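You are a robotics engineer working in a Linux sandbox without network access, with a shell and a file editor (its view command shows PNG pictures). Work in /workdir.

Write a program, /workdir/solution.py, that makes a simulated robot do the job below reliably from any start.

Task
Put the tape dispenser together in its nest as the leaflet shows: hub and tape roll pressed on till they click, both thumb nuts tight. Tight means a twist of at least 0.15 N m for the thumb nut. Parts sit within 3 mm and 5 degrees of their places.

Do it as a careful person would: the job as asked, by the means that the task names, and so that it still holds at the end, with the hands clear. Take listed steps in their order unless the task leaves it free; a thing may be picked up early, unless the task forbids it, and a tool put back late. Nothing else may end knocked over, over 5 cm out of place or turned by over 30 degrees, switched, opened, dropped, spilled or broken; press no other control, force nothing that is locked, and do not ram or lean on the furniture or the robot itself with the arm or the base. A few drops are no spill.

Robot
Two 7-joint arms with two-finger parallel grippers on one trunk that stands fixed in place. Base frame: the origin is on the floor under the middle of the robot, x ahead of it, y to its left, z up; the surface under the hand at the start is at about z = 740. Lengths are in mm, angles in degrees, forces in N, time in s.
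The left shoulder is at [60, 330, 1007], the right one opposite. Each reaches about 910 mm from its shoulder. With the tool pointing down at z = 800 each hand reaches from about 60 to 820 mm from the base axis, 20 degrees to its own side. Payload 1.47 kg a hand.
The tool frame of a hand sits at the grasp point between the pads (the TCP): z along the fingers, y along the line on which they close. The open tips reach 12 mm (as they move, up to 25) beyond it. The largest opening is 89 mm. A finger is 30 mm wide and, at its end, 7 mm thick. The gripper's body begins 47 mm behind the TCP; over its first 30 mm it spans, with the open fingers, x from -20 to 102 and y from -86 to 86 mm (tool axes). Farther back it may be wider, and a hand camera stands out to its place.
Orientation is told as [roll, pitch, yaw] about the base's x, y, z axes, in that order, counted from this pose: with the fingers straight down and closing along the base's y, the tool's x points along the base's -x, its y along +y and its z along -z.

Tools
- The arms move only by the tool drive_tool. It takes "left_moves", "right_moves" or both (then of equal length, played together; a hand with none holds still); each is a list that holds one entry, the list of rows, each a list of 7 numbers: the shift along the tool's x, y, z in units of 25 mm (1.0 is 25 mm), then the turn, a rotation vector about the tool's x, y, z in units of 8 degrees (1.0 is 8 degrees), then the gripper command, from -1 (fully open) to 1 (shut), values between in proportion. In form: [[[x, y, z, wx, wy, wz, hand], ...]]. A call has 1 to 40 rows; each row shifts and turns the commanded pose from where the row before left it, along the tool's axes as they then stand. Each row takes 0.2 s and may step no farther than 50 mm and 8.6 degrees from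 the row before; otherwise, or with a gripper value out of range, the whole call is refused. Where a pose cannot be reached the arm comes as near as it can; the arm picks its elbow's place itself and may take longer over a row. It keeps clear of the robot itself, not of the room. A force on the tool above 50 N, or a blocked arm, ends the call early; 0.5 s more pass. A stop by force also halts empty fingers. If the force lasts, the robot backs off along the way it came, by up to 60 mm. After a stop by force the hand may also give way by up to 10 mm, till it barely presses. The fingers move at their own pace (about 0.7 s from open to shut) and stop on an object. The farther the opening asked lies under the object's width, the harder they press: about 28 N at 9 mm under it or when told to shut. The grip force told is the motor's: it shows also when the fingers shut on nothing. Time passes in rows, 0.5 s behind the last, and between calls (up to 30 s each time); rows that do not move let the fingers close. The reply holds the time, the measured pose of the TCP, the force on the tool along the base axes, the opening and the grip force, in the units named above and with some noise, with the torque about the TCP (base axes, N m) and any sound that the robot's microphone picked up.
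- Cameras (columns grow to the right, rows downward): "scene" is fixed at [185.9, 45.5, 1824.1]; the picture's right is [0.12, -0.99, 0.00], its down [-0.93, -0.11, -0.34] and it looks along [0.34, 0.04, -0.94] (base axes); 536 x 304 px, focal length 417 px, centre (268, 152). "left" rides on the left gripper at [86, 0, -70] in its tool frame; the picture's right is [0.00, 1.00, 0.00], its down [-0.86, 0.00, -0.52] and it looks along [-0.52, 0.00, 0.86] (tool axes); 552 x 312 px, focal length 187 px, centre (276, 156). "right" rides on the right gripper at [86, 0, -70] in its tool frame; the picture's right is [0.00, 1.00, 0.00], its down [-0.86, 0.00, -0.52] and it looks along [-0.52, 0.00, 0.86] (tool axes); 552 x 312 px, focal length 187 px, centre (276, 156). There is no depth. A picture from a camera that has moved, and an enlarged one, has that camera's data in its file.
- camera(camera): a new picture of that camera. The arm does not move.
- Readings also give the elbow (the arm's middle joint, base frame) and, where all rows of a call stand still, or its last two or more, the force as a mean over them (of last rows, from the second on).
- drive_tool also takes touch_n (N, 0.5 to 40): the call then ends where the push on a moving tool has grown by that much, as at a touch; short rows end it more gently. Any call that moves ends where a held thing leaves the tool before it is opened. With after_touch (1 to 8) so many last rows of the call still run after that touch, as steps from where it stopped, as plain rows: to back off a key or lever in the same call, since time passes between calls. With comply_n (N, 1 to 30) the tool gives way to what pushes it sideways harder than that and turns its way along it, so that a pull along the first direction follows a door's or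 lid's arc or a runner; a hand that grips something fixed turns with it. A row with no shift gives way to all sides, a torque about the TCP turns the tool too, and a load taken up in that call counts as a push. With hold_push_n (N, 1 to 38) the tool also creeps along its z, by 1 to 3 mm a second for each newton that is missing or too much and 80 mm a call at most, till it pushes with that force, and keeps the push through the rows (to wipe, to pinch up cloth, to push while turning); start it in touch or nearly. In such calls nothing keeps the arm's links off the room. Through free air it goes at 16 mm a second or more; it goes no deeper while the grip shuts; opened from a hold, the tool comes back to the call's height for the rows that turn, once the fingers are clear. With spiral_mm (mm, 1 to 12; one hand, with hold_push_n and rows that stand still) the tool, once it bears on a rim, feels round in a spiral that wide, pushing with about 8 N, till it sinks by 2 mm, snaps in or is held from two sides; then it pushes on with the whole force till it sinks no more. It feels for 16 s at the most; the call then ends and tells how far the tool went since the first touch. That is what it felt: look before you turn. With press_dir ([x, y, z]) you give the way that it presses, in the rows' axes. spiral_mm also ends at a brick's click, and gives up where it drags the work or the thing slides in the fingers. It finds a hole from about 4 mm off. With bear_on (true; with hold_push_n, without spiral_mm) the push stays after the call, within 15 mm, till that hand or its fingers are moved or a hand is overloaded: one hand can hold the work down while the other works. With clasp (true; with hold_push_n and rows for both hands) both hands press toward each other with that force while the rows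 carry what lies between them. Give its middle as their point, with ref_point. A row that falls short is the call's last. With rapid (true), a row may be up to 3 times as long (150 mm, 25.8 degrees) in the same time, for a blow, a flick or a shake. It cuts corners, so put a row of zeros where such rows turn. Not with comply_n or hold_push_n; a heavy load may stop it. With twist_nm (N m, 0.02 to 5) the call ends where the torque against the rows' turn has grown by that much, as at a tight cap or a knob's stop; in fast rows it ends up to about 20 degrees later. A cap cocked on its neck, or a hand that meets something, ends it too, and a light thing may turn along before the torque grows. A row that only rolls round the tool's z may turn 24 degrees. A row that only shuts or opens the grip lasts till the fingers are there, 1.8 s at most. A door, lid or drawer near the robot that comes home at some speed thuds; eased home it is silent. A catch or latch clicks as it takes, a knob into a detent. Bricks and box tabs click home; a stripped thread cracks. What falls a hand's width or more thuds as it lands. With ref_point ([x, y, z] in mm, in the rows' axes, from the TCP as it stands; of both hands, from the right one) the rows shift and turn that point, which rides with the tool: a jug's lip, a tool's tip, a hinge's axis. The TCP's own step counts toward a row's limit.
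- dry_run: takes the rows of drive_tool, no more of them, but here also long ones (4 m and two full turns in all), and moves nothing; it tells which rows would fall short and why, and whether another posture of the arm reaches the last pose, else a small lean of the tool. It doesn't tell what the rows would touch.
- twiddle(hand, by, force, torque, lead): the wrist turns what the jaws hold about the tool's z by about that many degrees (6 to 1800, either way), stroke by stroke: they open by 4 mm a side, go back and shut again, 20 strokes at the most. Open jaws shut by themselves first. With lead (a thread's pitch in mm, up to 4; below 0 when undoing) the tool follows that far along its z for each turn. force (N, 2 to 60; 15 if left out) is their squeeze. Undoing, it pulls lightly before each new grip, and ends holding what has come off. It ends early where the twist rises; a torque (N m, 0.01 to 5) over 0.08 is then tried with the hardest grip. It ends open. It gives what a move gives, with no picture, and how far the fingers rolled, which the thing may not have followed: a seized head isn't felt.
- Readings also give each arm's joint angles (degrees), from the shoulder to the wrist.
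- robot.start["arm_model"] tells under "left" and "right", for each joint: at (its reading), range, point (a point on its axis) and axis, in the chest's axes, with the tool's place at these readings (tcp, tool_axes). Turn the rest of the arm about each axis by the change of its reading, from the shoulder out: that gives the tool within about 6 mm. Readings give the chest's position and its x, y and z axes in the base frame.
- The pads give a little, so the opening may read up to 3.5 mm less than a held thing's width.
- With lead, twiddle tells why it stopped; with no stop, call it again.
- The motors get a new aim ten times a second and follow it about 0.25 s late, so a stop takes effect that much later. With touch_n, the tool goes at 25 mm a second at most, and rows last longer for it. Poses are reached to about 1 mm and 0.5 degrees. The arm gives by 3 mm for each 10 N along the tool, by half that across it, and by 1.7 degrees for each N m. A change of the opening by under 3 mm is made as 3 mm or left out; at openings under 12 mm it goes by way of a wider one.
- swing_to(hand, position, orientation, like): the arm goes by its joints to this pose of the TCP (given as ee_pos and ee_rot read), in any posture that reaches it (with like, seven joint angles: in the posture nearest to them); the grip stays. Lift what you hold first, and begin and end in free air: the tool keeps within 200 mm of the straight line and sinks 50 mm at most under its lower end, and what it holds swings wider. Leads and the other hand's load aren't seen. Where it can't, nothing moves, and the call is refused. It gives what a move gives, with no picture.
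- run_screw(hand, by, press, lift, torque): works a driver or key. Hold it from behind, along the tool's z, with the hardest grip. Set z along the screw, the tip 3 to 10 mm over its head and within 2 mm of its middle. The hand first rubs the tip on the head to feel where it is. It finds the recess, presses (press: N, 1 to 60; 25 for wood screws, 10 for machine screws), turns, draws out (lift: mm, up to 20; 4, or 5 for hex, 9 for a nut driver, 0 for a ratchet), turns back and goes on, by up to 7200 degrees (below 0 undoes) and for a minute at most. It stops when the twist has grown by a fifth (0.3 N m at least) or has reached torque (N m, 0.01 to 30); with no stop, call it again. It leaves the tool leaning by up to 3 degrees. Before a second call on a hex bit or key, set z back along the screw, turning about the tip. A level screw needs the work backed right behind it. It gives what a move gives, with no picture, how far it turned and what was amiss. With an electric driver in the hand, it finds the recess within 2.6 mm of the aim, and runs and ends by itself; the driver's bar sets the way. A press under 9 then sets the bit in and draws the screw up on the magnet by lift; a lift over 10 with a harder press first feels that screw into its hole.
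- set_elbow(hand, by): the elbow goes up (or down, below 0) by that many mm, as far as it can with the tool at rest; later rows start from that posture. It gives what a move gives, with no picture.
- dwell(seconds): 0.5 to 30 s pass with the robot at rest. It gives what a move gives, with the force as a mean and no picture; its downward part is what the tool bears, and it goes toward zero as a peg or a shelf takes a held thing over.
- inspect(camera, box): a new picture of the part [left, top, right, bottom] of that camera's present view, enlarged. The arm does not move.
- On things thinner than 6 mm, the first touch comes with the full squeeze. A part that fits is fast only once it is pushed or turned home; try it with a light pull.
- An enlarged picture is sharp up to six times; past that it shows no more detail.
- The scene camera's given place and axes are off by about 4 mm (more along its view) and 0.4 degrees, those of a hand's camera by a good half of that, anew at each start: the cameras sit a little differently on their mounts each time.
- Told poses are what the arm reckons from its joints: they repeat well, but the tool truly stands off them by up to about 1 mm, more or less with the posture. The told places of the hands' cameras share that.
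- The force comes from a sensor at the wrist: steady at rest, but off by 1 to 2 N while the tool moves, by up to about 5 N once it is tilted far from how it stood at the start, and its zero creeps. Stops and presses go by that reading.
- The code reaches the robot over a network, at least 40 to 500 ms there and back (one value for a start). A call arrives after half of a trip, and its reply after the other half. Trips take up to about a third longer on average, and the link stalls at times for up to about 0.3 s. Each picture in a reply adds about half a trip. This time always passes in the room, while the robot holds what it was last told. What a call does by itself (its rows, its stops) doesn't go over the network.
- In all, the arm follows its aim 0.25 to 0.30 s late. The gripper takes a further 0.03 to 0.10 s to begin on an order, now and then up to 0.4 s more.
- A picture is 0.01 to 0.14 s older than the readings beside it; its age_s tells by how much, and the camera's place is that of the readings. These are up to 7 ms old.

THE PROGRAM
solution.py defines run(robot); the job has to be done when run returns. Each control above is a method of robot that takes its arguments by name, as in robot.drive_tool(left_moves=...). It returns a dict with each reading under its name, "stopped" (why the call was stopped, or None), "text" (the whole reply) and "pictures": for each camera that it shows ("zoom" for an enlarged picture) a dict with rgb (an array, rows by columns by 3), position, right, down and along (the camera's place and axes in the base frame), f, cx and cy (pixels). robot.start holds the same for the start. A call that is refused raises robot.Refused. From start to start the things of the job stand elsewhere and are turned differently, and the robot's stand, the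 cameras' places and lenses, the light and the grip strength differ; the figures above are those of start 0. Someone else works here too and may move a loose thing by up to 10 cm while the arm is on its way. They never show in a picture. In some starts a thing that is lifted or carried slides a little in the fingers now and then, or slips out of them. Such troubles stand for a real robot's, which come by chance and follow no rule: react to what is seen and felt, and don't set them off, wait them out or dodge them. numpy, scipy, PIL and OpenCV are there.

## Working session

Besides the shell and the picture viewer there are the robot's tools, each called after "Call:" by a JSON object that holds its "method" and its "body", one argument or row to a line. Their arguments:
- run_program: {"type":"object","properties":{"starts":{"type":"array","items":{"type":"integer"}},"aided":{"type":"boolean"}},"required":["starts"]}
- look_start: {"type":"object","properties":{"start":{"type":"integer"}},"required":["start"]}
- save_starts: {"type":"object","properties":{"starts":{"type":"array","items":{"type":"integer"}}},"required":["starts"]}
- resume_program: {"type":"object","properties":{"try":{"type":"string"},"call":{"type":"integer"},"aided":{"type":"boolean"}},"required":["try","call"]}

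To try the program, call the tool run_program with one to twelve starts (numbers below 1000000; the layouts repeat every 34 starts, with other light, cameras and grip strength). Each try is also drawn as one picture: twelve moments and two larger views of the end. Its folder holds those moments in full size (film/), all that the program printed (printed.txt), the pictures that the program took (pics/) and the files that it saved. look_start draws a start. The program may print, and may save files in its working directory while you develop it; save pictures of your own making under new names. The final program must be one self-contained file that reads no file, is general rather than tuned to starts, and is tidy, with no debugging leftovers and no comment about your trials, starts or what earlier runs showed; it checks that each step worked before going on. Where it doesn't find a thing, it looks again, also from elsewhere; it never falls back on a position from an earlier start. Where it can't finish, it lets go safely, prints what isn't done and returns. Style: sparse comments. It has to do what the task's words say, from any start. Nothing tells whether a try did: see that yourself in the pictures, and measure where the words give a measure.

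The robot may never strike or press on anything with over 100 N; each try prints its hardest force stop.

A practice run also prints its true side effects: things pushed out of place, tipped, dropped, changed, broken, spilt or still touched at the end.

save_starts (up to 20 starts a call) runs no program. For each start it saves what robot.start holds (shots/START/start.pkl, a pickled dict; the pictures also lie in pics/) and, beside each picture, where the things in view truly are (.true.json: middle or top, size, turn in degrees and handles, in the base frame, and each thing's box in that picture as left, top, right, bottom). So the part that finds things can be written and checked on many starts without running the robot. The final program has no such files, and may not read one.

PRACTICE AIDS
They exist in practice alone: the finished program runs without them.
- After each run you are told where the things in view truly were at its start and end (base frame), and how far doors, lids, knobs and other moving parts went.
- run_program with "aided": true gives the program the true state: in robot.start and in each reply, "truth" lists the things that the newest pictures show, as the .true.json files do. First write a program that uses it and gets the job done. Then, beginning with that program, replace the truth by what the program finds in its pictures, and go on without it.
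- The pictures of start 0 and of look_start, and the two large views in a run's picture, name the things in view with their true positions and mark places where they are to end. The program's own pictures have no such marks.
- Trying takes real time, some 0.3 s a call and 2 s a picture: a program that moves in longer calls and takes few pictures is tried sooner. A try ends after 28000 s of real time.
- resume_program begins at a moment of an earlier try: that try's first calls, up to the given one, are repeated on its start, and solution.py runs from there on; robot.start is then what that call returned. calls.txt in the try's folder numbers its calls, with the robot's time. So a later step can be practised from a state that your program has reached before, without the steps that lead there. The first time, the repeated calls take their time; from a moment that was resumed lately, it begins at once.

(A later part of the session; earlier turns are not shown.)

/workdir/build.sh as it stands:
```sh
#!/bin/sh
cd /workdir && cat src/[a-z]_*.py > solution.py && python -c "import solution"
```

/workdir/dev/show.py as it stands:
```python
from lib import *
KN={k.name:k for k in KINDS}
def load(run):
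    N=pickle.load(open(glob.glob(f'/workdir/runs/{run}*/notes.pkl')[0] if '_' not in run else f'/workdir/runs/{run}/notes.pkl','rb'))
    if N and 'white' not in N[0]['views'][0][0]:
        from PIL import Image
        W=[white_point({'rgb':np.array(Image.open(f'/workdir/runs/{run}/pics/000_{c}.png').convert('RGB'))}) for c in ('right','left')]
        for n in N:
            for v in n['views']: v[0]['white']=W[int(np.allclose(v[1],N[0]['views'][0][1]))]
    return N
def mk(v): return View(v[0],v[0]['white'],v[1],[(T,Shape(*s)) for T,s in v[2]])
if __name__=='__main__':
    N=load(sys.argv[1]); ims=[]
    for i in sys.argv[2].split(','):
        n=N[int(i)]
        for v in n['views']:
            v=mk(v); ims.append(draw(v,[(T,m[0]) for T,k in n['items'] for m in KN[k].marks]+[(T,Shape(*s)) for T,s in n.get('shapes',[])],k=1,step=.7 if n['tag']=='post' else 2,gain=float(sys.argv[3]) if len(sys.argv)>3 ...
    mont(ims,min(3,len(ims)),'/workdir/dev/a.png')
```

```bash
cd /workdir && sed -n 420,800p src/e_job.py
```

```text
        self.travel(arm, self.aloft(goal @ inv(arm.held), arm.gap, apply(arm.held, arm.load.kind.body.corners)))
        self.in_hand(arm)

    @staticmethod
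    def let_go(arm, play=5):
        if arm.asked_gap == 0 and arm.gap > 1:
            arm.jaws(arm.gap + play)
        arm.load = None
        if lowest(arm.tool, arm.gap) < CLEAR_Z - 2:
            arm.withdraw(UP * (CLEAR_Z - lowest(arm.tool, arm.gap)))
        if arm.asked_gap < OPEN or arm.gap < OPEN - 5:
            arm.jaws(OPEN)

    def set_down(self, arm, goal):
        thing = arm.load
        self.carry(arm, goal)
        if arm.play(arm.line(arm.aim, raised(goal, 6) @ inv(arm.held)), touch_n=6):
            arm.feel(-10 * UP, 3, 1.5)
        self.let_go(arm, 10)
        thing.pose = raised(goal, thing.kind.sunk(goal))

    def insert(self, thing, plan):
        arm, kind = plan.arm, thing.kind
        spin = pose(R=(inv(self.seat(thing)) @ plan.goal)[:3, :3])

        def tool_at(height):
            return raised(self.seat(thing) @ spin, height) @ inv(arm.held)

        def height():
            return (arm.tool @ arm.held)[2, 3] - self.seat(thing)[2, 3]

        self.carry(arm, plan.goal)
        end = RELEASE[kind] - (0 if kind is TAPE else 2)
        for attempt in range(4):
            arm.lower(tool_at(ENTRY[kind] + 15))
            self.sight_seat(thing, arm)
            self.in_hand(arm)
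            arm.settle(tool_at(ENTRY[kind] + 2.5))
            for force in (4, 8):
                arm.feel(UP * (end - height()), force, 2.5)
                note("down", inv(self.seat(thing) @ spin) @ arm.tool @ arm.held, arm.force)
                if not RELEASE[kind] + 3 < height() < ENTRY[kind] - 3:
                    break
            if height() > RELEASE[kind] + 3 and (attempt or height() < ENTRY[kind] - 0.5):
                arm.spiral()
                note("spiral", inv(self.seat(thing) @ spin) @ arm.tool @ arm.held, arm.force)
            if height() < RELEASE[kind] + 3 or (kind in (HUB, TAPE) and height() < 20):
                return self.let_go(arm, plan.grip.play)
            arm.withdraw(UP * (ENTRY[kind] + 8 - height()))
        raise Trouble(f"the {kind.name} does not go on")

    def rise(self, thing):
        """Looks how far over its seat a part lies. A part that isn't there counts as loose again."""
        kind, seat = thing.kind, self.seat(thing)
        marks = NESTED_FRAME_MARKS if kind is FRAME else kind.marks
        pivot = seat @ pose((*COVER_EYE, 0)) if kind is COVER else seat
        above = apply(seat, kind.middle + 120 * UP)
        for elsewhere in (False, True):
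            arm = self.nearest(above, 0 if elsewhere else 1000)
            if elsewhere:
                self.travel(arm, pointing_down(above, heading(above - arm.shoulder)) @ pose((60, 0, 0)))
            view = arm.look(apply(seat, kind.body.corners), self.covers(self.frame, thing))
            T, (match,) = fit(marks, seat, [view], (0.5, 0.5, 4, 0.2, 0.2, 3 if kind.turns else 0), 3, pivot,
                              grid((1, 1), (1, 1), (20, 1), 0, 0, (6, 1.5) if kind is COVER else 0))
            note("confirm", inv(seat) @ T, match, views=[view], items=[(T, kind)])
            if match > GOOD_MATCH - 0.15:
                thing.fitted = True
                thing.pose = flat_pose(*T[:2, 3], seat[2, 3], heading(T[:, 0])) if kind is FRAME else seat
                return T[2, 3] - seat[2, 3]
        thing.fitted, thing.turned = False, 0
        raise Trouble(f"the {kind.name} is not at its seat")

    def bring(self, thing, aside=False):
        """One pick of the part, which takes it to its seat or to a free spot on the way there. Where no hand
        gets at it, a neighbour is moved instead. Tells whether the part was moved."""
        goal = raised(self.seat(thing), RELEASE[thing.kind])
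        plan = not (aside or toppled(thing.pose)) and self.plan(thing, thing.pose, [goal])
        relay = (not plan or plan.cost > 33 or lean(thing.pose) > 20) and self.relay(thing, goal)
        plan = relay or plan
        if not plan:
            near = [t for t in self.parts if t is not thing and not t.fitted and t.pose is not None
                    and distance_to(t.corners, thing.middle) < 80]
            if aside or not near:
                raise Trouble(f"no hand can take the {thing.kind.name}")
            self.persist(lambda t: self.bring(t, True), min(near, key=lambda t: distance_to(t.corners, thing.middle)))
            return False
        note("plan", thing.kind.name, "relay" if relay else "", plan.cost, plan.arm.side, plan.grip.along, tilt_of(plan.hold), plan.opening, plan.goal)
        if not self.sight(thing, plan):
            return False
        self.pick(thing, plan)
        if relay:
            self.set_down(plan.arm, plan.goal)
            if np.allclose(plan.goal[2, :3], ON_END[2]):
                self.search(thing, thing.middle)
        else:
            self.insert(thing, plan)
            self.rise(thing)
        return True

    # ------------------------------------------------------------ driving home

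    def stances(self, thing, tip, gap, step=15):
        """For each arm and heading, the cost and the pose of an upright hand with its fingertips at `tip`."""
        points = self.obstacles(thing, tip)
        for arm in self.arms:
            ahead = heading(tip - arm.shoulder)
            poses = [pointing_down(tip + tip_reach(gap) * UP, ahead + roll) for roll in range(-135, 136, step)]
            yield arm, [(self.rate(arm, T, gap, points, 2, 40), T) for T in poses]

    def press_home(self, thing):
        kind = thing.kind
        gap = 0 if kind is HUB else OPEN
        top = apply(thing.pose, UP * kind.height)
        options = [(cost + np.linalg.norm(T - arm.aim) / 100, arm, T)
                   for arm, rated in self.stances(thing, top, gap) for cost, T in rated if cost]
        if not options:
            raise Lost(f"no hand can press the {kind.name}")
        _, arm, T = min(options, key=lambda option: option[0])

        def clicked():
            return any(sound in a.heard for a in self.arms for sound in ("snap", "click"))

        self.travel(arm, self.aloft(T))
        arm.jaws(gap)
        arm.settle(raised(T, 24))
        if arm.feel(-32 * UP, 4, 3):
            raise Trouble(f"the {kind.name} is not where it was put")
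        note("top", arm.tool[2, 3] - T[2, 3])
        arm.press(clicked)
        note("pressed", clicked(), arm.tool[2, 3] - T[2, 3])
        self.let_go(arm)
        if not clicked():
            raise Trouble(f"the {kind.name} has not clicked")

    def seated(self):
        """Measures where the assembled dispenser is. Tells whether it sits in the nest."""
        views = self.views_of(self.nest.middle, 135)
        nest, _ = fit(NEST.marks, self.nest.pose, views, (1, 1, 1, 0, 0, 0.2))
        T, _ = fit(ASSEMBLED_MARKS[1:], raised(self.seat(self.frame), 2), views, (9, 9, 3, 0, 0, 0), 3,
                   tries=grid((60, 1.5), (60, 1.5)))
        T = max((T @ flat_pose(0, 0, 0, yaw) for yaw in range(-100, 100)),
                key=lambda F: sum(agreement(ASSEMBLED_MARKS[:1], F, view) for view in views))
        T, match = fit(ASSEMBLED_MARKS, T, views, (2, 2, 2, 1, 1, 2))
        off = np.abs(apply(inv(nest @ FRAME_IN_NEST) @ T, FRAME.body.corners) - FRAME.body.corners).max()
        note("seated", inv(self.nest.pose) @ nest, inv(nest @ FRAME_IN_NEST) @ T, off, match, views=views, shapes=[(T, s.source) for s, _ in ASSEMBLED_MARKS])
        if match.mean() < GOOD_MATCH - 0.1:
            raise Trouble("the dispenser was not found")
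        for thing in self.parts:
            if thing.fitted:
                thing.pose = (self.seat(self.frame) if off < 2.8 else T) @ thing.seat
        return off < 2.8

    def reseat(self, plate):
        """Tells whether the dispenser sits in the nest. If it rides on the rim, it is set back by the plate's rib."""
        if self.seated():
            return True
        plan = self.plan(plate, plate.pose, [self.seat(self.frame) @ plate.seat])
        if not plan:
            raise Trouble("no hand can put the dispenser back into its nest")
        arm = plan.arm
        note("plan", "dispenser", plan.cost, plan.arm.side, plan.grip.along, tilt_of(plan.hold), plan.opening, plan.goal)
        self.travel(arm, self.aloft(plan.start @ plan.hold))
        self.pick(plate, plan)
        arm.load, home = None, plan.goal @ inv(arm.held)
        arm.settle(raised(home, 7))
        arm.feel(-9 * UP, 8, 2.5)
        note("down", inv(home) @ arm.tool, arm.force)
        if arm.tool[2, 3] > home[2, 3] + 2:
            arm.spiral()
            note("spiral", inv(home) @ arm.tool, arm.force)
        self.let_go(arm, plan.grip.play)
        return False

    def tighten(self, nut):
        """Runs the nut down in strokes that keep the fingers clear of the plate's rib, till it is tight."""
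        if nut.turned:
            self.persist(self.reseat, self.plate)
            self.rise(nut)
        grip = GRIPS[NUT][0]
        gap = grip.width + grip.play
        arcs = [(arm, [T for _, T in run]) for arm, rated in self.stances(nut, apply(nut.pose, 4 * UP), gap, 3)
                for free, run in groupby(rated, lambda r: bool(r[0])) if free]
        arm, arc_poses = max(arcs, key=lambda a: min(len(a[1]), 49) - abs(a[0].roll(a[1][len(a[1]) // 2])) / 100
                             - np.linalg.norm(a[1][0] - a[0].aim) / 200)
        middle, stroke = arc_poses[len(arc_poses) // 2], min(3 * (len(arc_poses) - 1), 144)
        self.travel(arm, self.aloft(middle))
        first = middle @ flat_pose(0, 0, 0, -stroke / 2)

        def thread_left():
            return max(THREAD - nut.turned / 360, 0)

        def twist(angle, step, torque):
            """One stroke. Tells whether it met that torque."""
            nonlocal first
            unloaded = arm.force
            arm.jaws(0)
            free = arm.play([arm.aim @ flat_pose(0, 0, a / 360, a) for a in steps(0, angle, step)], twist_nm=torque)
            angle = turn_vector(first[:3, :3].T @ arm.tool[:3, :3])[2]
            nut.turned += angle
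            note("stroke", nut.turned, angle, free, arm.force - unloaded, arm.gap, arm.heard)
            if abs(arm.gap - grip.width) > 3 or not (free or "torque" in arm.stopped):
                raise Trouble("the thumb nut has jumped")
            first = pose(0.1 * free * np.clip(arm.force - unloaded, -3, 3) * (1, 1, 0)) @ first
            arm.jaws(gap)
            arm.play([raised(first, thread_left()) @ flat_pose(0, 0, 0, a) for a in steps(angle, 0, 22)])
            return not free

        arm.asked_gap = gap + 2
        arm.settle(raised(first, 20))
        if not arm.feel((thread_left() - 20) * UP):
            raise Trouble("the fingers met something at the thumb nut")
        limit, tight = max(nut.turned + 180, (THREAD + 0.5) * 360), False
        while nut.turned < limit and not tight:
            if twist(stroke, 23 if thread_left() > 1 else 6, 0.12) and twist(30, 2, TIGHT):
                for _ in range(3):
                    twist(14, 2, 0.35)
                tight = twist(30, 2, TIGHT)
        self.let_go(arm)
        if not (tight and self.seated() and (self.rise(nut) < 2 or thread_left() < 0.5)):
            raise Trouble("the thumb nut does not get tight")

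    def cover_angle(self, cover, arm):
        """How far the cover, which swings freely on its stud, stands out from its place."""
        above = apply(self.seat(cover), (0, 0, 150))
        self.travel(arm, pointing_down(above, heading(above - arm.shoulder)) @ pose((-50, 0, 0)))
        self.sight_seat(cover, arm)
        seat = self.seat(cover)
        view = arm.look(apply(seat, COVER.body.corners), self.covers(self.frame, cover))
        T, _ = fit([(face(50, COVER_WALL), PLAIN)], seat, [view], (0.3, 0.3, 0.3, 0, 0, 4), 1,
                   seat @ pose((*COVER_EYE, 0)), grid(0, 0, 0, 0, 0, (8, 0.4)))
        note("cover", inv(seat) @ T, _, views=[view], shapes=[(T, face(50, COVER_WALL).source)])
        return heading((inv(seat) @ T)[:, 0])

    def nudge(self, cover, arm, angle, goal, gap=50):
        """Swings the cover from one angle to another with one pad: inward by its back, outward by its free end."""
        at, middle, yaw = (45, (56 - gap / 2, 0), 90) if angle > 0 else (22.5, (64.9 - 0.9 * angle, gap / 2), 0)
        eye = pose((*COVER_EYE, 0))
        hand = inv(eye) @ flat_pose(*COVER_AXIS, 44 + tip_reach(gap), at) @ pointing_down((*middle, 0), yaw)
        touch, end = (self.seat(cover) @ eye @ flat_pose(0, 0, 0, a) @ hand for a in (angle, goal))
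        run_up, spin = touch[:3, :3] @ (2.5, 4, 0), flat_pose(0, 0, 0, 180 * (abs(arm.roll(end)) > 90))
        arm.asked_gap = gap
        self.travel(arm, self.aloft(pose(run_up) @ touch @ spin, gap))
        arm.settle(pose(run_up + 11 * UP) @ touch @ spin)
        arm.feel(-11 * UP, 6)
        note("nudge down", inv(touch @ spin) @ arm.tool, arm.force)
        if arm.tool[2, 3] < touch[2, 3] + 3.5:
            arm.play(arm.line(arm.aim, touch @ spin, 2) + arm.line(touch @ spin, end @ spin, 1), touch_n=10)
            note("nudge", inv(end @ spin) @ arm.tool, arm.force)
            arm.withdraw(run_up)
        self.let_go(arm)

    def align_cover(self, cover):
        arm, goals = self.nearest(apply(cover.pose, cover_grip(45).point), 0), [0, 0]
        angle = self.cover_angle(cover, arm)
        for _ in range(6):
            if abs(angle) < 1.2:
                break
            inward = int(angle > 0)
            self.nudge(cover, arm, angle, goals[inward])
            angle = self.cover_angle(cover, arm)
            goals[inward] -= np.clip(angle, -1.5, 1.5)
        if abs(angle) >= 1.2:
            raise Trouble("the palm cover stands askew")

    # ------------------------------------------------------------ the whole

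    def recover(self):
        """Frees the hands after a setback; a part that is still held goes back to where it lay."""
        for arm in self.arms:
            if not (arm.load and arm.gap < 1):
                arm.balked.append(arm.tool)
            if arm.load and arm.gap > 1:
                arm.withdraw(10 * UP)
                self.set_down(arm, arm.load.pose)
            elif arm.load:
                arm.load.pose = arm.tool @ arm.held
            self.let_go(arm)

    def persist(self, step, thing):
        """Repeats a step on a part till it is through, finding the part anew after each setback."""
        near, setback, history = self.nest.middle, None, []
        for _ in range(16):
            try:
                if setback:
                    self.recover()
                if thing.pose is not None:
                    near = thing.middle
                if not thing.fitted and (setback or thing.pose is None):
                    setback = None
                    self.search(thing, near)
                    near = thing.middle
                if step(thing):
                    return
            except self.setbacks as trouble:
                note("TROUBLE", trouble, "" if isinstance(trouble, Trouble) else _tb.format_exc())
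                setback = trouble
                history.append(str(trouble))
                if history.count(history[-1]) > 3:
                    break
        raise Lost(setback or f"the {thing.kind.name} could not be taken")

    def clear_away(self, thing):
        """Takes a part out of the room that the dispenser needs."""
        room = Shape((0, 90, grown(FRAME_OUTLINE, 16)))
        points = apply(inv(self.seat(self.frame)) @ thing.pose, thing.kind.body.points)
        thing.fitted = False
        if not room.hit(1e4 * UP, points, 1).any():
            return True
        self.bring(thing, aside=True)
        return False

    def install(self, thing):
        if not thing.fitted:
            self.bring(thing)
        if thing.fitted:
            finish = {HUB: self.press_home, TAPE: self.press_home, COVER: self.align_cover, NUT: self.tighten}
            if thing.kind in finish:
                finish[thing.kind](thing)
            for arm in self.arms:
                arm.heard = ""
            thing.done = True
        return thing.done

    def touch_up(self, plate):
        """Tightening can shake the cover out of place, and putting that right can shift the dispenser."""
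        self.align_cover(self.cover)
        self.cover.done = self.frame.done = self.reseat(plate)
        return self.frame.done

    def begin(self):
        for arm in self.arms:
            y = arm.sign * np.clip(arm.sign * arm.tool[1, 3], 300, 450)
            arm.move(pose((400, y, TABLE_Z + 320), arm.tool[:3, :3]))
        for arm in self.arms:
            arm.swing(arm.home)
        self.survey()

    def do(self):
        try:
            self.begin()
        except self.setbacks:
            note("TROUBLE", _tb.format_exc())
            self.begin()
        for thing in self.parts[1:]:
            if thing.pose is not None or thing.kind is not NUT:  # a nut can lie hidden under the plate
                self.persist(self.clear_away, thing)
        for thing in self.parts:
            self.persist(self.install, thing)
        self.cover.done = self.frame.done = False
        self.persist(self.touch_up, self.plate)

    def park(self):
        """Puts down what is still held and takes the hands away."""
        for arm in sorted(self.arms, key=lambda a: not a.load):
            try:
                if arm.load:
                    self.recover()
                self.let_go(arm)
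                self.travel(arm, arm.home)
            except self.setbacks as trouble:
                print(f"The {arm.side} arm is not parked: {trouble}.")


def run(robot):
    job = Job(robot)
    try:
        job.do()
    except (Lost, *job.setbacks) as trouble:
        note("Lost:", trouble)
        print(f"Stopped: {trouble}.")
    job.park()
    left = [thing.kind.name for thing in job.parts if not thing.done]
    print(f"Not done: {', '.join(left)}." if left else "The dispenser is assembled.")
```

View /workdir/runs/115_start194/film.png

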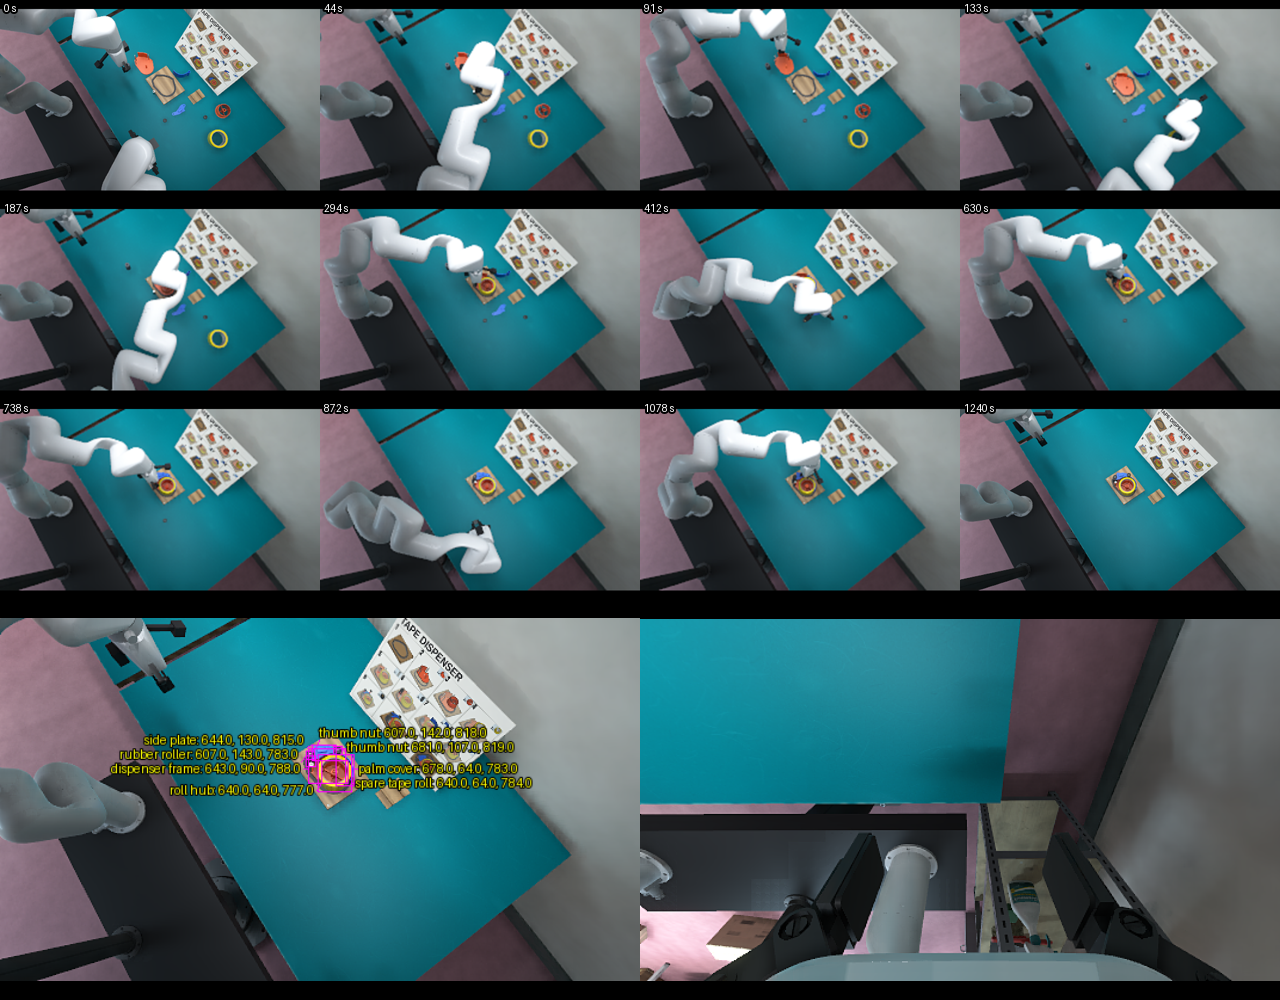

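```bash
cd /workdir; ls runs/115_start194; tail -90 runs/115_start194/calls.txt | cut -c1-220; cat runs/115_start194/printed.txt
```

```text
calls.txt
film
film.png
pics
printed.txt
solution.py
669 1081.8 s drive_tool
670 1083.0 s drive_tool
671 1085.4 s drive_tool
672 1086.8 s drive_tool
673 1089.2 s drive_tool
674 1090.3 s drive_tool
675 1092.7 s drive_tool
676 1093.8 s drive_tool
677 1096.3 s drive_tool
678 1097.5 s drive_tool
679 1099.8 s drive_tool
680 1101.0 s drive_tool
681 1103.3 s drive_tool
682 1105.3 s drive_tool
683 1107.8 s drive_tool
684 1109.7 s drive_tool
685 1112.1 s drive_tool
686 1113.2 s drive_tool
687 1116.0 s drive_tool
688 1117.2 s drive_tool
689 1119.5 s drive_tool
690 1120.6 s drive_tool
691 1123.0 s drive_tool
692 1124.2 s drive_tool
693 1126.6 s drive_tool
694 1127.8 s drive_tool
695 1130.9 s drive_tool
696 1132.1 s drive_tool
697 1134.5 s drive_tool
698 1135.6 s drive_tool
699 1141.3 s drive_tool
700 1142.5 s drive_tool
701 1144.8 s drive_tool
702 1146.0 s drive_tool
703 1153.2 s drive_tool
704 1154.3 s drive_tool
705 1156.8 s drive_tool
706 1157.9 s drive_tool
707 1163.3 s drive_tool
708 1164.5 s drive_tool
709 1165.8 s drive_tool
710 1167.0 s drive_tool
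711 1170.2 s drive_tool
712 1171.3 s drive_tool
713 1172.5 s drive_tool
714 1173.6 s drive_tool
715 1177.1 s drive_tool
716 1178.3 s drive_tool
717 1179.5 s drive_tool
718 1180.6 s drive_tool
719 1183.7 s drive_tool
720 1185.2 s drive_tool
721 1186.4 s drive_tool
722 1187.5 s drive_tool
723 1188.9 s drive_tool
724 1190.3 s drive_tool
725 1191.5 s drive_tool
726 1193.5 s drive_tool
727 1194.8 s drive_tool
728 1198.0 s drive_tool
729 1198.2 s inspect
730 1200.1 s drive_tool
731 1200.3 s inspect
732 1202.4 s drive_tool
733 1202.7 s inspect
734 1204.1 s inspect
735 1206.2 s drive_tool
736 1206.5 s inspect
737 1207.0 s inspect
738 1209.7 s drive_tool
739 1211.4 s drive_tool
740 1212.5 s drive_tool
741 1213.7 s drive_tool
742 1214.8 s drive_tool
743 1216.6 s drive_tool
744 1219.9 s drive_tool
745 1221.5 s drive_tool
746 1223.6 s drive_tool
747 1225.0 s drive_tool
748 1227.3 s drive_tool
749 1227.5 s inspect
750 1227.9 s inspect
751 1230.0 s drive_tool
752 1230.2 s inspect
753 1232.1 s drive_tool
754 1232.3 s inspect
755 1234.4 s drive_tool
756 1234.6 s inspect
757 1238.7 s drive_tool
758 1239.8 s drive_tool
The dispenser is assembled.
```

```bash
cd /workdir && ls runs | awk -F_ '$1>=43 && $1<=114' | tr '\n' ' '; echo; ls dev; cat dev/mkres.py; wc -l dev/head_*.py
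```

```text
043_start180 044_start180 045_start180 046_start180 047_start180 048_start180 049_start180 050_start180 051_start180 052_start180 053_start180 054_start180 055_start180 056_start180 057_start180 058_start180 059_start180 060_start180 061_start174 061_start176 061_start178 061_start180 062_start174 062_start175 062_start176 062_start177 062_start178 062_start179 063_start175 064_start180 065_start180 066_start180 067_start180 068_start180 069_start180 070_start180 071_start180 072_start180 073_start180 074_start180 075_start180 076_start180 077_start180 078_start180 079_start180 080_start180 081_start180 082_start180 083_start180 084_start180 085_start180 086_start180 087_start180 088_start180 089_start180 090_start180 091_start180 092_start180 093_start180 094_start180 095_start180 096_start180 097_start180 098_start180 099_start180 100_start179 101_start180 102_start180 103_start180 104_start180 105_start180 106_start180 107_start180 108_start180 109_start180 110_start180 111_start180 112_start185 112_start186 112_start187 112_start188 113_start180 114_start180 
a.png
a_geo_old.py
b.png
ba.py
base.py
body_b.py
body_leaf.py
body_lift.py
body_press.py
body_side.py
body_swap.py
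c.png
cal4.pkl
cases.py
d.png
d1.py
drop_hook.py
dropbuild.sh
e2.sh
ed.py
edge.py
exp2.py
exp_head.py
exp_twist.py
f1.py
fake.py
head_t.py
head_w.py
head_x.py
head_y.py
head_z.py
layouts.pkl
lg.sh
lib.py
lp.py
m0.png
m1.png
m2.png
mc.pkl
mc.txt
mkres.py
mont.py
nuts.py
ortho.py
ramp.py
rings.py
s.sh
show.py
side.py
strip.py
sum.py
sv.py
t1.py
t10.py
t11.py
t12.py
t13.py
t14.py
t15.py
t16.py
t17.py
t18.py
t19.py
t2.py
t20.py
t21.py
t22.py
t23.py
t24.py
t25.py
t26.py
t27.py
t28.py
t29.py
t3.py
t4.py
t5.py
t6.py
t7.py
t8.py
t9.py
t9b.py
tab.py
tail_noplate.py
tail_true.py
tilt.py
tilt2.py
tw.py
two.py
two2.py
two3.py
"""usage: mkres.py RUN body.py : appends a resume harness (everything fitted) to solution.py"""
from show import *
import base64,zlib,subprocess
run=sys.argv[1]; s=pickle.load(open('/workdir/shots/0/start.pkl','rb'))
log=open(f'/workdir/runs/{run}/log.txt').read()
import re
mounts={m[1]:[float(x) for x in m[2].split()] for m in re.finditer(r'# calibrated (\w+) \[(.*?)\]',log)}
m=re.search(r'# calibrated left.*<(\S+) (\S+) .* (\S+)>',log); nest=[float(x) for x in m.groups()]
subprocess.run('/workdir/build.sh')
open('/workdir/solution.py','a').write(f'''
def _run(robot):
    robot.start=dict(robot.start); robot.start["arm_model"]={s['arm_model']!r}
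    robot.start["pictures"]={{side:robot.camera(camera=side)["pictures"][side] for side in ("left","right")}}
    job=Job(robot)
    for arm in job.arms: arm.mount[:]={mounts!r}[arm.side]
    job.nest.pose=flat_pose({nest[0]},{nest[1]},740,{nest[2]}); job.nest.fitted=True
    for t in job.parts: t.pose=job.seat(t); t.fitted=True
'''+open(sys.argv[2]).read())
   27 dev/head_t.py
   37 dev/head_w.py
   16 dev/head_x.py
   69 dev/head_y.py
   27 dev/head_z.py
  176 total
```

```bash
cd /workdir && cat dev/head_y.py dev/head_z.py dev/head_w.py
```

```text
    job.leaflet = apply(flat_pose(815, 20, 740, 0), LEAFLET)
    A, B = job.parts[-2:]
    st = {'s': 0}
    def truth():
        arm, first = st['arm'], st['first']
        t = robot.camera(camera=arm.side)['truth']
        n = min((x for x in t if x['name'] == 'thumb nut'), key=lambda x: np.hypot(*(x['centre'][:2] - first[:2, 3])))
        st['s'] += (st.get('y', n['yaw']) - n['yaw'] + 150) % 360 - 150; st['y'] = n['yaw']
        return '%d%s' % (st['s'], str([(x['tilt'], int(x['centre'][2]) - 800) for x in t if x['name'] == 'side plate']).replace(' ', '')[1:-1])
    def at(arm, nut, yaw, s=0, up=0):
        job.let_go(arm)
        T = pointing_down(apply(nut.pose, (4 + up + tip_reach(27)) * UP), yaw)
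        job.travel(arm, job.aloft(T)); arm.asked_gap = 29; arm.settle(raised(T, 16)); arm.feel(-16 * UP)
        st.clear(); st.update(s=s, arm=arm, first=T); truth()
    def turn_by(n, step):
        arm, first = st['arm'], st['first']
        arm.jaws(0); o = []
        for i in range(n):
            arm.play([arm.aim @ flat_pose(0, 0, a / 360, a) for a in steps(0, step, 4 if abs(step) < 30 else 20)[1:]])
            tq = robot.dwell(seconds=0.5)[arm.side + '_wrist_torque'][2]
            o.append('%s:%d' % (truth(), round(100 * tq)))
        arm.jaws(27); arm.play([first @ flat_pose(0, 0, 0, a) for a in steps(n * step, 0, 22)]); print(*o)
    def plate_truth(a):
        return ' '.join('%s%d/%d' % (x['name'][0], x['tilt'], x['centre'][2] - 780) for x in robot.camera(camera=a.side)['truth'] if x['name'] in ('side plate', 'dispenser frame'))
    def rib(moves):
        for arm in job.arms: job.let_go(arm)
        plate = job.plate
        plan = job.plan(plate, plate.pose, [plate.pose])
        a = plan.arm; grasp = plate.pose @ plan.hold
        job.travel(a, job.aloft(grasp)); a.asked_gap = 22; a.settle(raised(grasp, 16)); a.feel(-16 * UP); f0 = a.force; a.jaws(0)
        F = plate.pose @ flat_pose(*RIB_MIDDLE, 0, RIB_HEADING); G = a.aim
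        for m in moves:
            T = F @ pose(m[:3], turn(m[3:] or (0, 0, 0))) @ inv(F) @ G
            a.play(a.line(a.aim, T, 2) + [T] * 2)
            print(m, np.round((a.force - f0) @ F[:3, :3], 1), plate_truth(a), end='; ')
        a.move(G); job.let_go(a, 8); print()
    def bear_by(push, angle=24, torque=0.3):
        arm, first = st['arm'], st['first']
        f0 = arm.force; arm.bear(push); before = truth(); arm.jaws(0); G = arm.aim; c = pose(first[:3, 3] + tip_reach(27) * first[:3, 2])
        free = arm.play([c @ flat_pose(0, 0, -a / 360, -a) @ inv(c) @ G for a in steps(0, angle, 2)], twist_nm=torque)
        tq = [l for l in _LOG if 'twist_nm' in l][-1].split('] [')[3].split(']')[0].split(',')[2]
        print('%s>%s%s %s %.0fN' % (before, truth(), '' if free else '!', tq, (arm.force - f0)[2]), end=' | ')
        arm.jaws(27); arm.play(arm.line(arm.aim, first)); arm.aim = raised(arm.aim, 0.5 * (arm.tool - arm.aim)[2, 3])
    def push_by(push, n, step, torque=0.3):
        arm, first = st['arm'], st['first']
        f0 = arm.force; arm.jaws(0)
        for _ in range(3): arm.steer(push + f0[2] - arm.force[2], 0.4)
        print('[%s %.0fN dz %.1f]' % (truth(), (arm.force - f0)[2], arm.tool[2, 3] - first[2, 3]), end=' ')
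        for i in range(n):
            free = arm.play([arm.aim @ flat_pose(0, 0, a / 360, a) for a in steps(0, step, 3)], twist_nm=torque)
            tq = [l for l in _LOG if 'twist_nm' in l][-1].split('] [')[3].split(']')[0].split(',')[2]
            print('%s%s %s %.0fN' % (truth(), '' if free else '!', tq, (arm.force - f0)[2]), end=' | ')
        print('dz %.1f' % (arm.tool[2, 3] - first[2, 3]))
        arm.steer(f0[2] - arm.force[2], 0.55); arm.jaws(27); arm.play(arm.line(arm.aim, first)); arm.aim = raised(arm.aim, 0.5 * (arm.tool - arm.aim)[2, 3])
    HP = np.vstack([list(product(steps(x0, x1, 12), steps(y0, y1, 12), steps(z0, z1, 12))) for x0, x1, y0, y1, z0, z1 in hand_boxes(0)])
    def finger_pose(p, yaw, lean_dir, tilt):
        R = turn(tilt * np.cross(UP, turn(lean_dir * UP)[:, 0])) @ pointing_down((0, 0, 0), yaw)[:3, :3]
        c = np.array([(x, y, tip_reach(0)) for x in (-15, 15) for y in (-7, 7)]) @ R.T
        return pose(p - c[c[:, 2] < c[:, 2].min() + 0.1].mean(0), R)
    def hold(L, force, f0=np.zeros(3), side=np.zeros(3)):
        for _ in range(8):
            miss = force * UP + side - (L.force - f0)
            T = pose(-np.clip(0.22 * miss, -2, 2)) @ L.aim
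            L.play(L.line(L.aim, T, 1) + [T] * 2)
        print('hold', np.round(L.force - f0, 1), np.round(L.tool[:3, 3], 1), truth())
    def side_cam(arm, target, h, d):
        eye = np.array(target) - d * np.array([np.cos(np.radians(h)), np.sin(np.radians(h)), 0])
        T = pointing_down(eye, h + 180, -38) @ pose(-arm.eye[:3, 3])
        arm.move(job.aloft(T)); arm.lower(T)
    L, R = job.arms
    def loose(t, x, y, yaw=0): t.pose = flat_pose(x, y, 740, yaw); t.fitted = False
    def put(t):
        for _ in range(3):
            if not t.fitted: job.bring(t)
    def run_down(arm, nut, yaw, to=1990, stroke=140):
        job.let_go(arm)
        T = pointing_down(apply(nut.pose, (4 + tip_reach(27)) * UP), yaw)
        job.travel(arm, job.aloft(T)); arm.asked_gap = 29; arm.settle(raised(T, 20)); arm.feel(-14 * UP)
        st.clear(); st.update(s=0, arm=arm, first=T); truth()
        for _ in range(to // stroke + 3):
            if st["s"] >= to - 5: break
            a = min(stroke, to - st['s']); f0 = arm.force
            arm.jaws(0); arm.play([arm.aim @ flat_pose(0, 0, b / 360, b) for b in steps(0, a, 23)]); truth()
            T = st['first'] = pose(0.1 * np.clip(arm.force - f0, -3, 3) * (1, 1, 0)) @ T
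            arm.jaws(27); arm.play([raised(T, max(6 - st['s'] / 360, 0)) @ flat_pose(0, 0, 0, b) for b in steps(a, 0, 22)])
            arm.aim = raised(arm.aim, 0.5 * (arm.tool - arm.aim)[2, 3])
    def two_hands(first, b, tilt=-56):
        g = GRIPS[PLATE][0]
        low = 15 * np.sin(np.radians(tilt))
        T = job.plate.pose @ raised(pointing_down(g.point, g.along + 180, tilt) @ pose((low, 0, -tip_reach(12))), abs(low) - low ** 2 / 15)
        job.travel(R, job.aloft(T)); R.asked_gap = 22; R.settle(raised(T, 16)); R.feel(-16 * UP); f0 = R.force; R.jaws(0)
        first = pointing_down(first[:3, 3], -20); side = pose((25, -12, 0))
        L.move(pointing_down((520, 400, 1060), -20), pointing_down((700, 280, 1000), -40), side @ raised(first, 120), side @ raised(first, 35))
        L.asked_gap = 29; L.settle(raised(first, 16)); L.feel(-16 * UP)
        st.clear(); st.update(s=b, arm=L, first=first); print(truth())
        return f0
    def _steer(self, more, give, **push):
        outward = self.outward(self.tool)
        shift = 0.2 * self.force * (1, 1, 0) - more * (0.27 * outward + give * UP)
        T = pose(self.aim[:3, 3] + shift, turn(0.06 * more * np.cross(UP, outward)) @ self.aim[:3, :3])
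        return self.play(self.line(self.aim, T, 1.2) + [T] * 2, **push)
    def _bear(self, force):
        force += self.force[2]
        if not self.feel(-8 * UP, 3, 1.5):
            for _ in range(2): self.steer(force - self.force[2], 0.55)
    Arm.steer, Arm.bear = _steer, _bear
    def poke(arm, p, yaw, force):
        job.let_go(arm)
        T = pointing_down(apply(job.frame.pose, p) + tip_reach(0) * UP, yaw)
        arm.move(job.aloft(T)); arm.jaws(0); arm.settle(raised(T, 10)); arm.feel(-14 * UP, 2, 1.5)
        arm.play([arm.aim] * 5, hold_push_n=force, bear_on=True)
        print('poke', arm.force, round(arm.tool[2, 3] - T[2, 3], 1), plate_truth(arm), end=' -> ')
        arm.withdraw(30 * UP); arm.jaws(OPEN); print(plate_truth(arm))
    def press_at(p, yaw=90, tilt=62):
        T = finger_pose(apply(job.frame.pose, p), yaw, yaw, tilt)
        room = min(clearance(st['first'] @ flat_pose(0, 0, 0, a), 27, apply(raised(T, h), HP)) for a in (0, 10, 20) for h in (0, 5))
        print('at', p, 'room %.0f' % room, end=' ')
        if room < 2: print(); return None
        back = pose(60 * turn(yaw * UP)[:, 0] + 14 * UP) @ T
        if L.asked_gap: L.jaws(0); L.move(job.aloft(L.aim), raised(pose((0, 80, 0)) @ back, 100))
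        L.move(back); L.move(raised(T, 6)); L.move(raised(T, 4)); f0 = L.force
        print(L.feel(-10 * UP, 3, 1.5), np.round(L.tool[:3, 3] - T[:3, 3], 1))
        return f0, T, back
    def leave(c): L.withdraw(8 * UP); L.move(c[2])
    def probe(seq):
        arm, first = st['arm'], st['first']
        arm.jaws(0); o = []
        for step in seq:
            arm.play([arm.aim @ flat_pose(0, 0, a / 360, a) for a in steps(0, step, 4)[1:]])
            dyn = float([l for l in _LOG if '_moves' in l][-1].split('] [')[3].split(']')[0].split(',')[2])
            tq = robot.dwell(seconds=0.5)[arm.side + '_wrist_torque'][2]
            o.append('%s:%d/%d' % (truth(), round(100 * dyn), round(100 * tq)))
        arm.jaws(27); arm.play([first @ flat_pose(0, 0, 0, a) for a in steps(sum(seq) + 0.01, 0, 22)]); print(*o)
```

```bash
cd /workdir && for r in $(seq 64 114); do d=$(ls -d runs/$(printf %03d $r)_* | head -1); n=$(wc -c < $d/printed.txt); echo "== $d ($n)"; tail -n 4 $d/solution.py | cut -c1-170; done | head -260
```

```text
== runs/064_start180 (229)
        print(f, arm.force, (arm.tool[2, 3] - T[2, 3]).round(1), truth(), arm.heard)
    arm.withdraw(30 * UP); print(truth())
    arm.jaws(29); arm.move(raised(first, 30)); arm.settle(raised(first, 12)); arm.feel(-12 * UP)
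    turn_by(8, 8)
== runs/065_start180 (608)
        print(f, arm.force, (arm.tool[2, 3] - T[2, 3]).round(1), truth(), arm.heard)
    arm.withdraw(30 * UP); print(truth())
    arm.jaws(29); arm.move(raised(first, 30)); arm.settle(raised(first, 12)); arm.feel(-12 * UP)
    turn_by(12, 8); turn_by(12, 8); turn_by(5,-8)
== runs/066_start180 (1018)
        arm.jaws(27); print('open', (arm.tool - T)[:3, 3].round(1), arm.force)
        arm.aim = arm.tool; arm.withdraw(T[:3, 3] - arm.tool[:3, 3]); arm.move(first)
        turn_by(4, 6)
    bear(10); bear(16); bear(22)
== runs/067_start180 (1140)
        arm.aim = arm.tool; arm.withdraw(T[:3, 3] - arm.tool[:3, 3]); arm.play(arm.line(arm.aim, first) + [first])
        arm.aim = arm.tool; arm.play(arm.line(arm.aim, first) + [first])
        turn_by(2, 5)
    for f in (12, 12, 16, 16, 16, 16, 16, 16): bear(f)
== runs/068_start180 (512)
    first = raised(first, 3); arm.move(first @ flat_pose(0,0,0,60))
    for i in range(5):
        r = robot.twiddle(hand=arm.side, by=200, force=60, torque=(0.2, 0.3, 0.5, 0.5, 0.5)[i], lead=1)
        print(truth(), r['t'], r[arm.side + '_ee_pos'], [l for l in r['text'].splitlines() if not l.startswith(('left', 'right', 't:', 'chest', 'truth', 'stops so far'))]
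== runs/069_start180 (200)
    Arm.play = play2
    job.persist(job.install, job.parts[-1])
    job.persist(job.install, job.cover)
    job.park()
== runs/070_start180 (308)
    Arm.play = play2
    job.persist(job.install, job.parts[-1])
    job.persist(job.install, job.cover)
    job.park()
== runs/071_start180 (446)
    first = first @ flat_pose(0, 0, 0, 20); arm.move(first)
    fine(16, -1, 8); fine(16, -1, 8)
    first = first @ flat_pose(0, 0, 0, -20); arm.move(first)
    fine(12, 2, 8); fine(12, 2, 8); fine(12, 2, 8)
== runs/072_start180 (188)
        job.let_go(arm); print()
    A, B = job.parts[-2:]
    spin(job.arms[1], B, 4, -120, 0, -60)
    st['nut'] = A; job.persist(job.install, A)
== runs/073_start180 (352)
        job.travel(arm, job.aloft(first)); arm.asked_gap = 29; arm.settle(raised(first, 16)); arm.feel(-16 * UP)
    turn_by(1, 120); turn_by(4, 8)
    lift(3)
    turn_by(8, 6)
== runs/074_start180 (351)
            o.append('%s:%d' % (truth(), round(100 * tq)))
        arm.jaws(27); arm.play([first @ flat_pose(0, 0, 0, a) for a in steps(n * step, 0, 22)]); print(*o)
    at(job.arms[1], A, -25)
    turn_by(6, 6); turn_by(6, 6); turn_by(10, -3); turn_by(8, 6)
== runs/075_start180 (774)
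    rib([(0, 0, 1), (0, 0, 3)])
    at(R, B, -20, st['s']); turn_by(3, 2)
    rib([(0, 2, 0), (0, 3, 0), (0, -2, 0), (0, -3, 0), (2, 0, 0), (3, 0, 0), (-2, 0, 0), (-3, 0, 0), (0, 0, 0, 0, 0, 3), (0, 0, 0, 0, 0, -3), (0, 0, 0.5, -3, 0, 0), (0, 0
    at(R, B, -20, st['s']); turn_by(4, 2)
== runs/076_start180 (299)
        a.move(G); job.let_go(a, 8); print()
    R = job.arms[1]
    st.update(s=2381, arm=R, first=R.tool.copy()); R.asked_gap = 27; truth()
    turn_by(10, -6); turn_by(10, -6)
== runs/077_start180 (387)
    st.update(s=2134, arm=R, first=R.tool.copy()); R.asked_gap = 27; truth()
    turn_by(5, 12)
    rib([(0, 0, 0), (0, 0, 0, -2, 0, 0), (0, 0, -1, -3, 0, 0), (0, 0, 0, -5, 0, 0), (0, 0, 1, -5, 0, 0)])
    at(R, B, -20, st['s']); turn_by(6, 6)
== runs/078_start180 (307)
    R.asked_gap = 27; R.move(first)
    st.update(s=2134, arm=R, first=first); truth()
    for k in range(7): bear_by(6)
    print(); turn_by(6, 6)
== runs/079_start180 (257)
    R.asked_gap = 27; R.move(first)
    st.update(s=2016, arm=R, first=first); truth()
    turn_by(1, 110)
    push_by(12, 6, 12); turn_by(6, 6)
== runs/080_start180 (667)
    for _ in range(4): turn_by(5, 8)
    print(np.round(np.array(robot.dwell(seconds=0.5)['left_contact_force']) - f0, 1))
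    L.move(raised(T, 10), back)
    turn_by(6, 6); turn_by(8, -3)
== runs/081_start180 (274)
    L, R = job.arms
    R.asked_gap = 27
    st.update(s=2275, arm=R, first=R.tool.copy()); truth()
    for _ in range(10): turn_by(2, 20)
== runs/082_start180 (365)
    st.update(s=2398, arm=R, first=first @ flat_pose(0, 0, 0, 30)); truth(); R.move(st['first'])
    turn_by(10, -3)
    st['first'] = first; R.move(first)
    for _ in range(2): turn_by(8, 5)
== runs/083_start180 (240)
    R.asked_gap = 27; L.asked_gap = 0
    st.update(s=2116, arm=R, first=R.tool.copy()); truth(); T = L.tool
    hold(L, 25)
    for _ in range(7): turn_by(2, 20)
== runs/084_start180 (291)
    R.asked_gap = 27; L.asked_gap = 0
    st.update(s=2116, arm=R, first=R.tool.copy()); truth(); T = L.tool
    for _ in range(2): hold(L, 15, side=np.array([3.3, -7.3, 0]))
    for _ in range(7): turn_by(2, 20)
== runs/085_start180 (406)
        st['first'] = first; R.move(first)
    back()
    for _ in range(6): turn_by(2, 20)
    back()
== runs/086_start180 (165)
    side_cam(L, (631, 58, 812), 250, 260)
    def snap(): L.look(np.array([(631, 58, 814.)]))
    turn_by(1, -90); snap(); turn_by(1, 90); snap()
    for _ in range(10): turn_by(1, 30); snap()
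== runs/087_start180 (371)
        for _ in range(3 + k): turn_by(3, 14)
        a = st['s']
        if k == 0:
            at(R, B, -20, b); turn_by(1, 35)
== runs/088_start180 (325)
    L.asked_gap = 29; L.settle(raised(first, 16)); print(L.feel(-16 * UP), L.tool[:3, 3])
    st.clear(); st.update(s=b, arm=L, first=first); print(truth())
    hold(R, -1.5, f0)
    for _ in range(5): turn_by(3, 10)
== runs/089_start180 (913)
        job.sight_seat(B, R); B.pose = job.seat(B); job.plate.pose = job.seat(job.plate)
        at(R, B, 65, s)
        turn_by(1, 2090 - st['s']); turn_by(6, 12); turn_by(5, 12)
        turn_by(1, -110); turn_by(1, 1990 - st['s']); s = st['s']
== runs/090_start180 (253)
    side_cam(L, (631, 58, 812), 250, 260)
    def snap(): L.look(np.array([(631, 58, 814.)]))
    snap(); turn_by(1, 130); turn_by(1, 130); snap(); turn_by(1, -70); snap(); turn_by(1, -70); snap()
    for _ in range(5): turn_by(3, 9); snap()
== runs/091_start180 (191)
            arm.aim = raised(arm.aim, 0.5 * (arm.tool - arm.aim)[2, 3])
    loose(job.plate, 364, -199, 56); loose(A, 598, -257); loose(B, 748, -318)
    put(B); run_down(R, B, 65)
    turn_by(1, 120); turn_by(6, 10); turn_by(6, 10)
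== runs/092_start180 (542)
    turn_by(1, -90); turn_by(1, -90); turn_by(1, -90); b = st['s']; job.let_go(R)
    f0 = two_hands(first, b)
    hold(R, -1.5, f0)
    for _ in range(16): turn_by(2, 15)
== runs/093_start180 (681)
        print(m, np.round(R.force @ F[:3, :3], 1), np.round(np.array(r['right_wrist_torque']) @ F[:3, :3], 2), plate_truth(L), end=' ')
    for m in ((0, 0, -1, 0, 0, 0), (0, 0, -2, -2, 0, 0), (0, 0, -3, -4, 0, 0), (0, 0, -5, -4, 0, 0), (0, 0, -5, -6, 0, 0)):
        go(*m); turn_by(3, 6)
    go(0, 0, -1, 0, 0, 0); turn_by(5, -3)
== runs/094_start180 (0)
        try:
            side_cam(L, (557, 93, 811), h, 190); L.look(np.array([(557, 93, 812.)])); L.look(np.array([(557, 93, 812.), (631, 58, 812), (545, 100, 800), (645, 55, 825)]))
        except Trouble as e: print(h, e)
        L.move(job.aloft(L.aim))
== runs/095_start180 (215)
        try:
            side_cam(L, p, h, d); L.look(np.array([p]) + (0, 0, 4.))
        except Trouble as e: print(h, e)
        L.move(job.aloft(L.aim))
== runs/096_start180 (223)
    for _ in range(3):
        for _ in range(2): turn_by(2, 16)
        snap()
    L.move(raised(L.aim, 12)); print(truth()); snap()
== runs/097_start180 (354)
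    L.move(raised(back, 100), back); L.move(raised(T, 6)); L.move(raised(T, 4)); f0 = L.force
    print(L.feel(-10 * UP, 3, 1.5), np.round(L.tool[:3, 3] - T[:3, 3], 1))
    hold(L, 7, f0)
    for _ in range(10): turn_by(2, 12)
== runs/098_start180 (261)
    run_down(R, A, 45, 0)
    side_cam(L, (557, 93, 812), 290, 260); snap()
    run_down(R, A, 45, 1980); snap()
    turn_by(1, 90); snap(); turn_by(4, 10); snap(); turn_by(4, 8); snap(); turn_by(6, 6); turn_by(3, 6); snap()
== runs/099_start180 (0)
    run_down(R, A, 45, 0)
    side_cam(L, (557, 93, 812), 290, 260); snap()
    run_down(R, A, 45, 1980); snap()
    turn_by(1, 90); snap(); turn_by(4, 10); snap(); turn_by(4, 8); snap(); turn_by(6, 6); turn_by(3, 6); snap()
== runs/100_start179 (28)
        print(f"Stopped: {trouble}.")
    job.park()
    left = [thing.kind.name for thing in job.parts if not thing.done]
    print(f"Not done: {', '.join(left)}." if left else "The dispenser is assembled.")
== runs/101_start180 (257)
    run_down(R, A, 18, 0)
    side_cam(L, (557, 93, 812), 290, 260); snap()
    run_down(R, A, 18, 1980, 58); snap()
    turn_by(1, 45); turn_by(1, 45); snap(); turn_by(4, 10); snap(); turn_by(4, 8); snap(); turn_by(6, 6); turn_by(3, 6); snap()
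== runs/102_start180 (303)
    st.update(s=2016, arm=R, first=first); truth()
    turn_by(1, 100)
    for _ in range(6): bear_by(8, 16)
    turn_by(4, 6); turn_by(3, -3)
== runs/103_start180 (577)
        T = F @ pose((0, 0, 0), turn((roll, pitch, 0))) @ inv(F) @ G
        R.play(R.line(R.aim, T, 1) + [T] * 2); hold(R, push, f0)
        if k: turn_by(3, -8); turn_by(3, -8)
        turn_by(3, 10 if k == 0 else 8); turn_by(3, 8)
== runs/104_start180 (985)
        R.play(R.line(R.aim, T, 1) + [T] * 2); hold(R, push, f0)
        print(plate_truth(L), end=' ')
        if k: turn_by(1, -12)
        turn_by(*((2, 6) if k else (3, 12)))
== runs/105_start180 (488)
    turn_by(1, 45); turn_by(1, 45); turn_by(7, 8)
    for k in range(2):
        st['first'] = first @ flat_pose(0, 0, 0, 56); R.move(st['first']); turn_by(4, -14)
        st['first'] = first; R.move(first); turn_by(7, 8)
== runs/106_start180 (143)
        c = press_at(p)
        if c:
            for f in forces: hold(L, f, c[0]); probe((6, 6, -12))
            leave(c)
== runs/107_start180 (979)
        if c:
            for f in forces:
                hold(L, f, c[0]); probe((12, 12)); probe((8, 8, 8)); probe((8, 8, 8)); probe((-4, -20)); probe((-24,)); probe((-24,))
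            leave(c)
== runs/108_start180 (595)
        hold(L, f, c[0]); probe((8, 6, 6)); probe((5, 4)); probe((-15,)); probe((-14,))
    probe((20,)); probe((8, 4, 4, 4)); probe((6, 6, 6)); probe((-4, -4))
    leave(c)
    probe((4, 4, 4)); probe((-3, -3, -3, -3))
== runs/109_start180 (317)
    else:
        c = press_at((-69, 4, 69.5))
        hold(L, 20, c[0]); probe((3, 3, 3)); leave(c)
    probe((4, 4, 4)); probe((-3, -3, -3, -3, -3, -3))
== runs/110_start180 (311)
    R.asked_gap = 27; L.asked_gap = 0
    st.update(s=2161, arm=R, first=R.tool.copy()); truth()
    L.withdraw(8 * UP); L.move(pose((0, 60, 6)) @ L.aim); print(truth())
    probe((4, 4, 4)); probe((4, 4, 4)); probe((10, 10)); probe((-2, -2, -2, -2, -2, -2, -2, -2)); probe((-3, -3, -3, -3, -3, -3))
== runs/111_start180 (538)
    for f in (10, 25, 35):
        hold(L, f, c[0]); probe((3, 3, 3))
    leave(c)
    probe((4, 4, 4)); probe((-2, -2, -2, -2, -2, -2))
== runs/112_start185 (28)
        print(f"Stopped: {trouble}.")
    job.park()
    left = [thing.kind.name for thing in job.parts if not thing.done]
    print(f"Not done: {', '.join(left)}." if left else "The dispenser is assembled.")
== runs/113_start180 (240)
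        for k, v in seen.items():
            if k not in ('rest', 'hub', 'roll'): print(k, *[a + ('x%d' % c if c > 1 else '') for a, g in groupby(v) for c in [len(list(g))]])
    job.let_go(R)
    watch(14); watch(4, 20)
== runs/114_start180 (1081)
    for _ in range(7):
        bear_by(9, 28); probe((6, 6, -8, -4, -4))
    print([x['foot_top_z'] for x in robot.camera(camera='right')['truth'] if x['name'] in ('side plate', 'dispenser frame')])
    at(R, A, -45, 2171); probe((6, 6, 6, 6)); probe((-3, -3, -3, -3))
```

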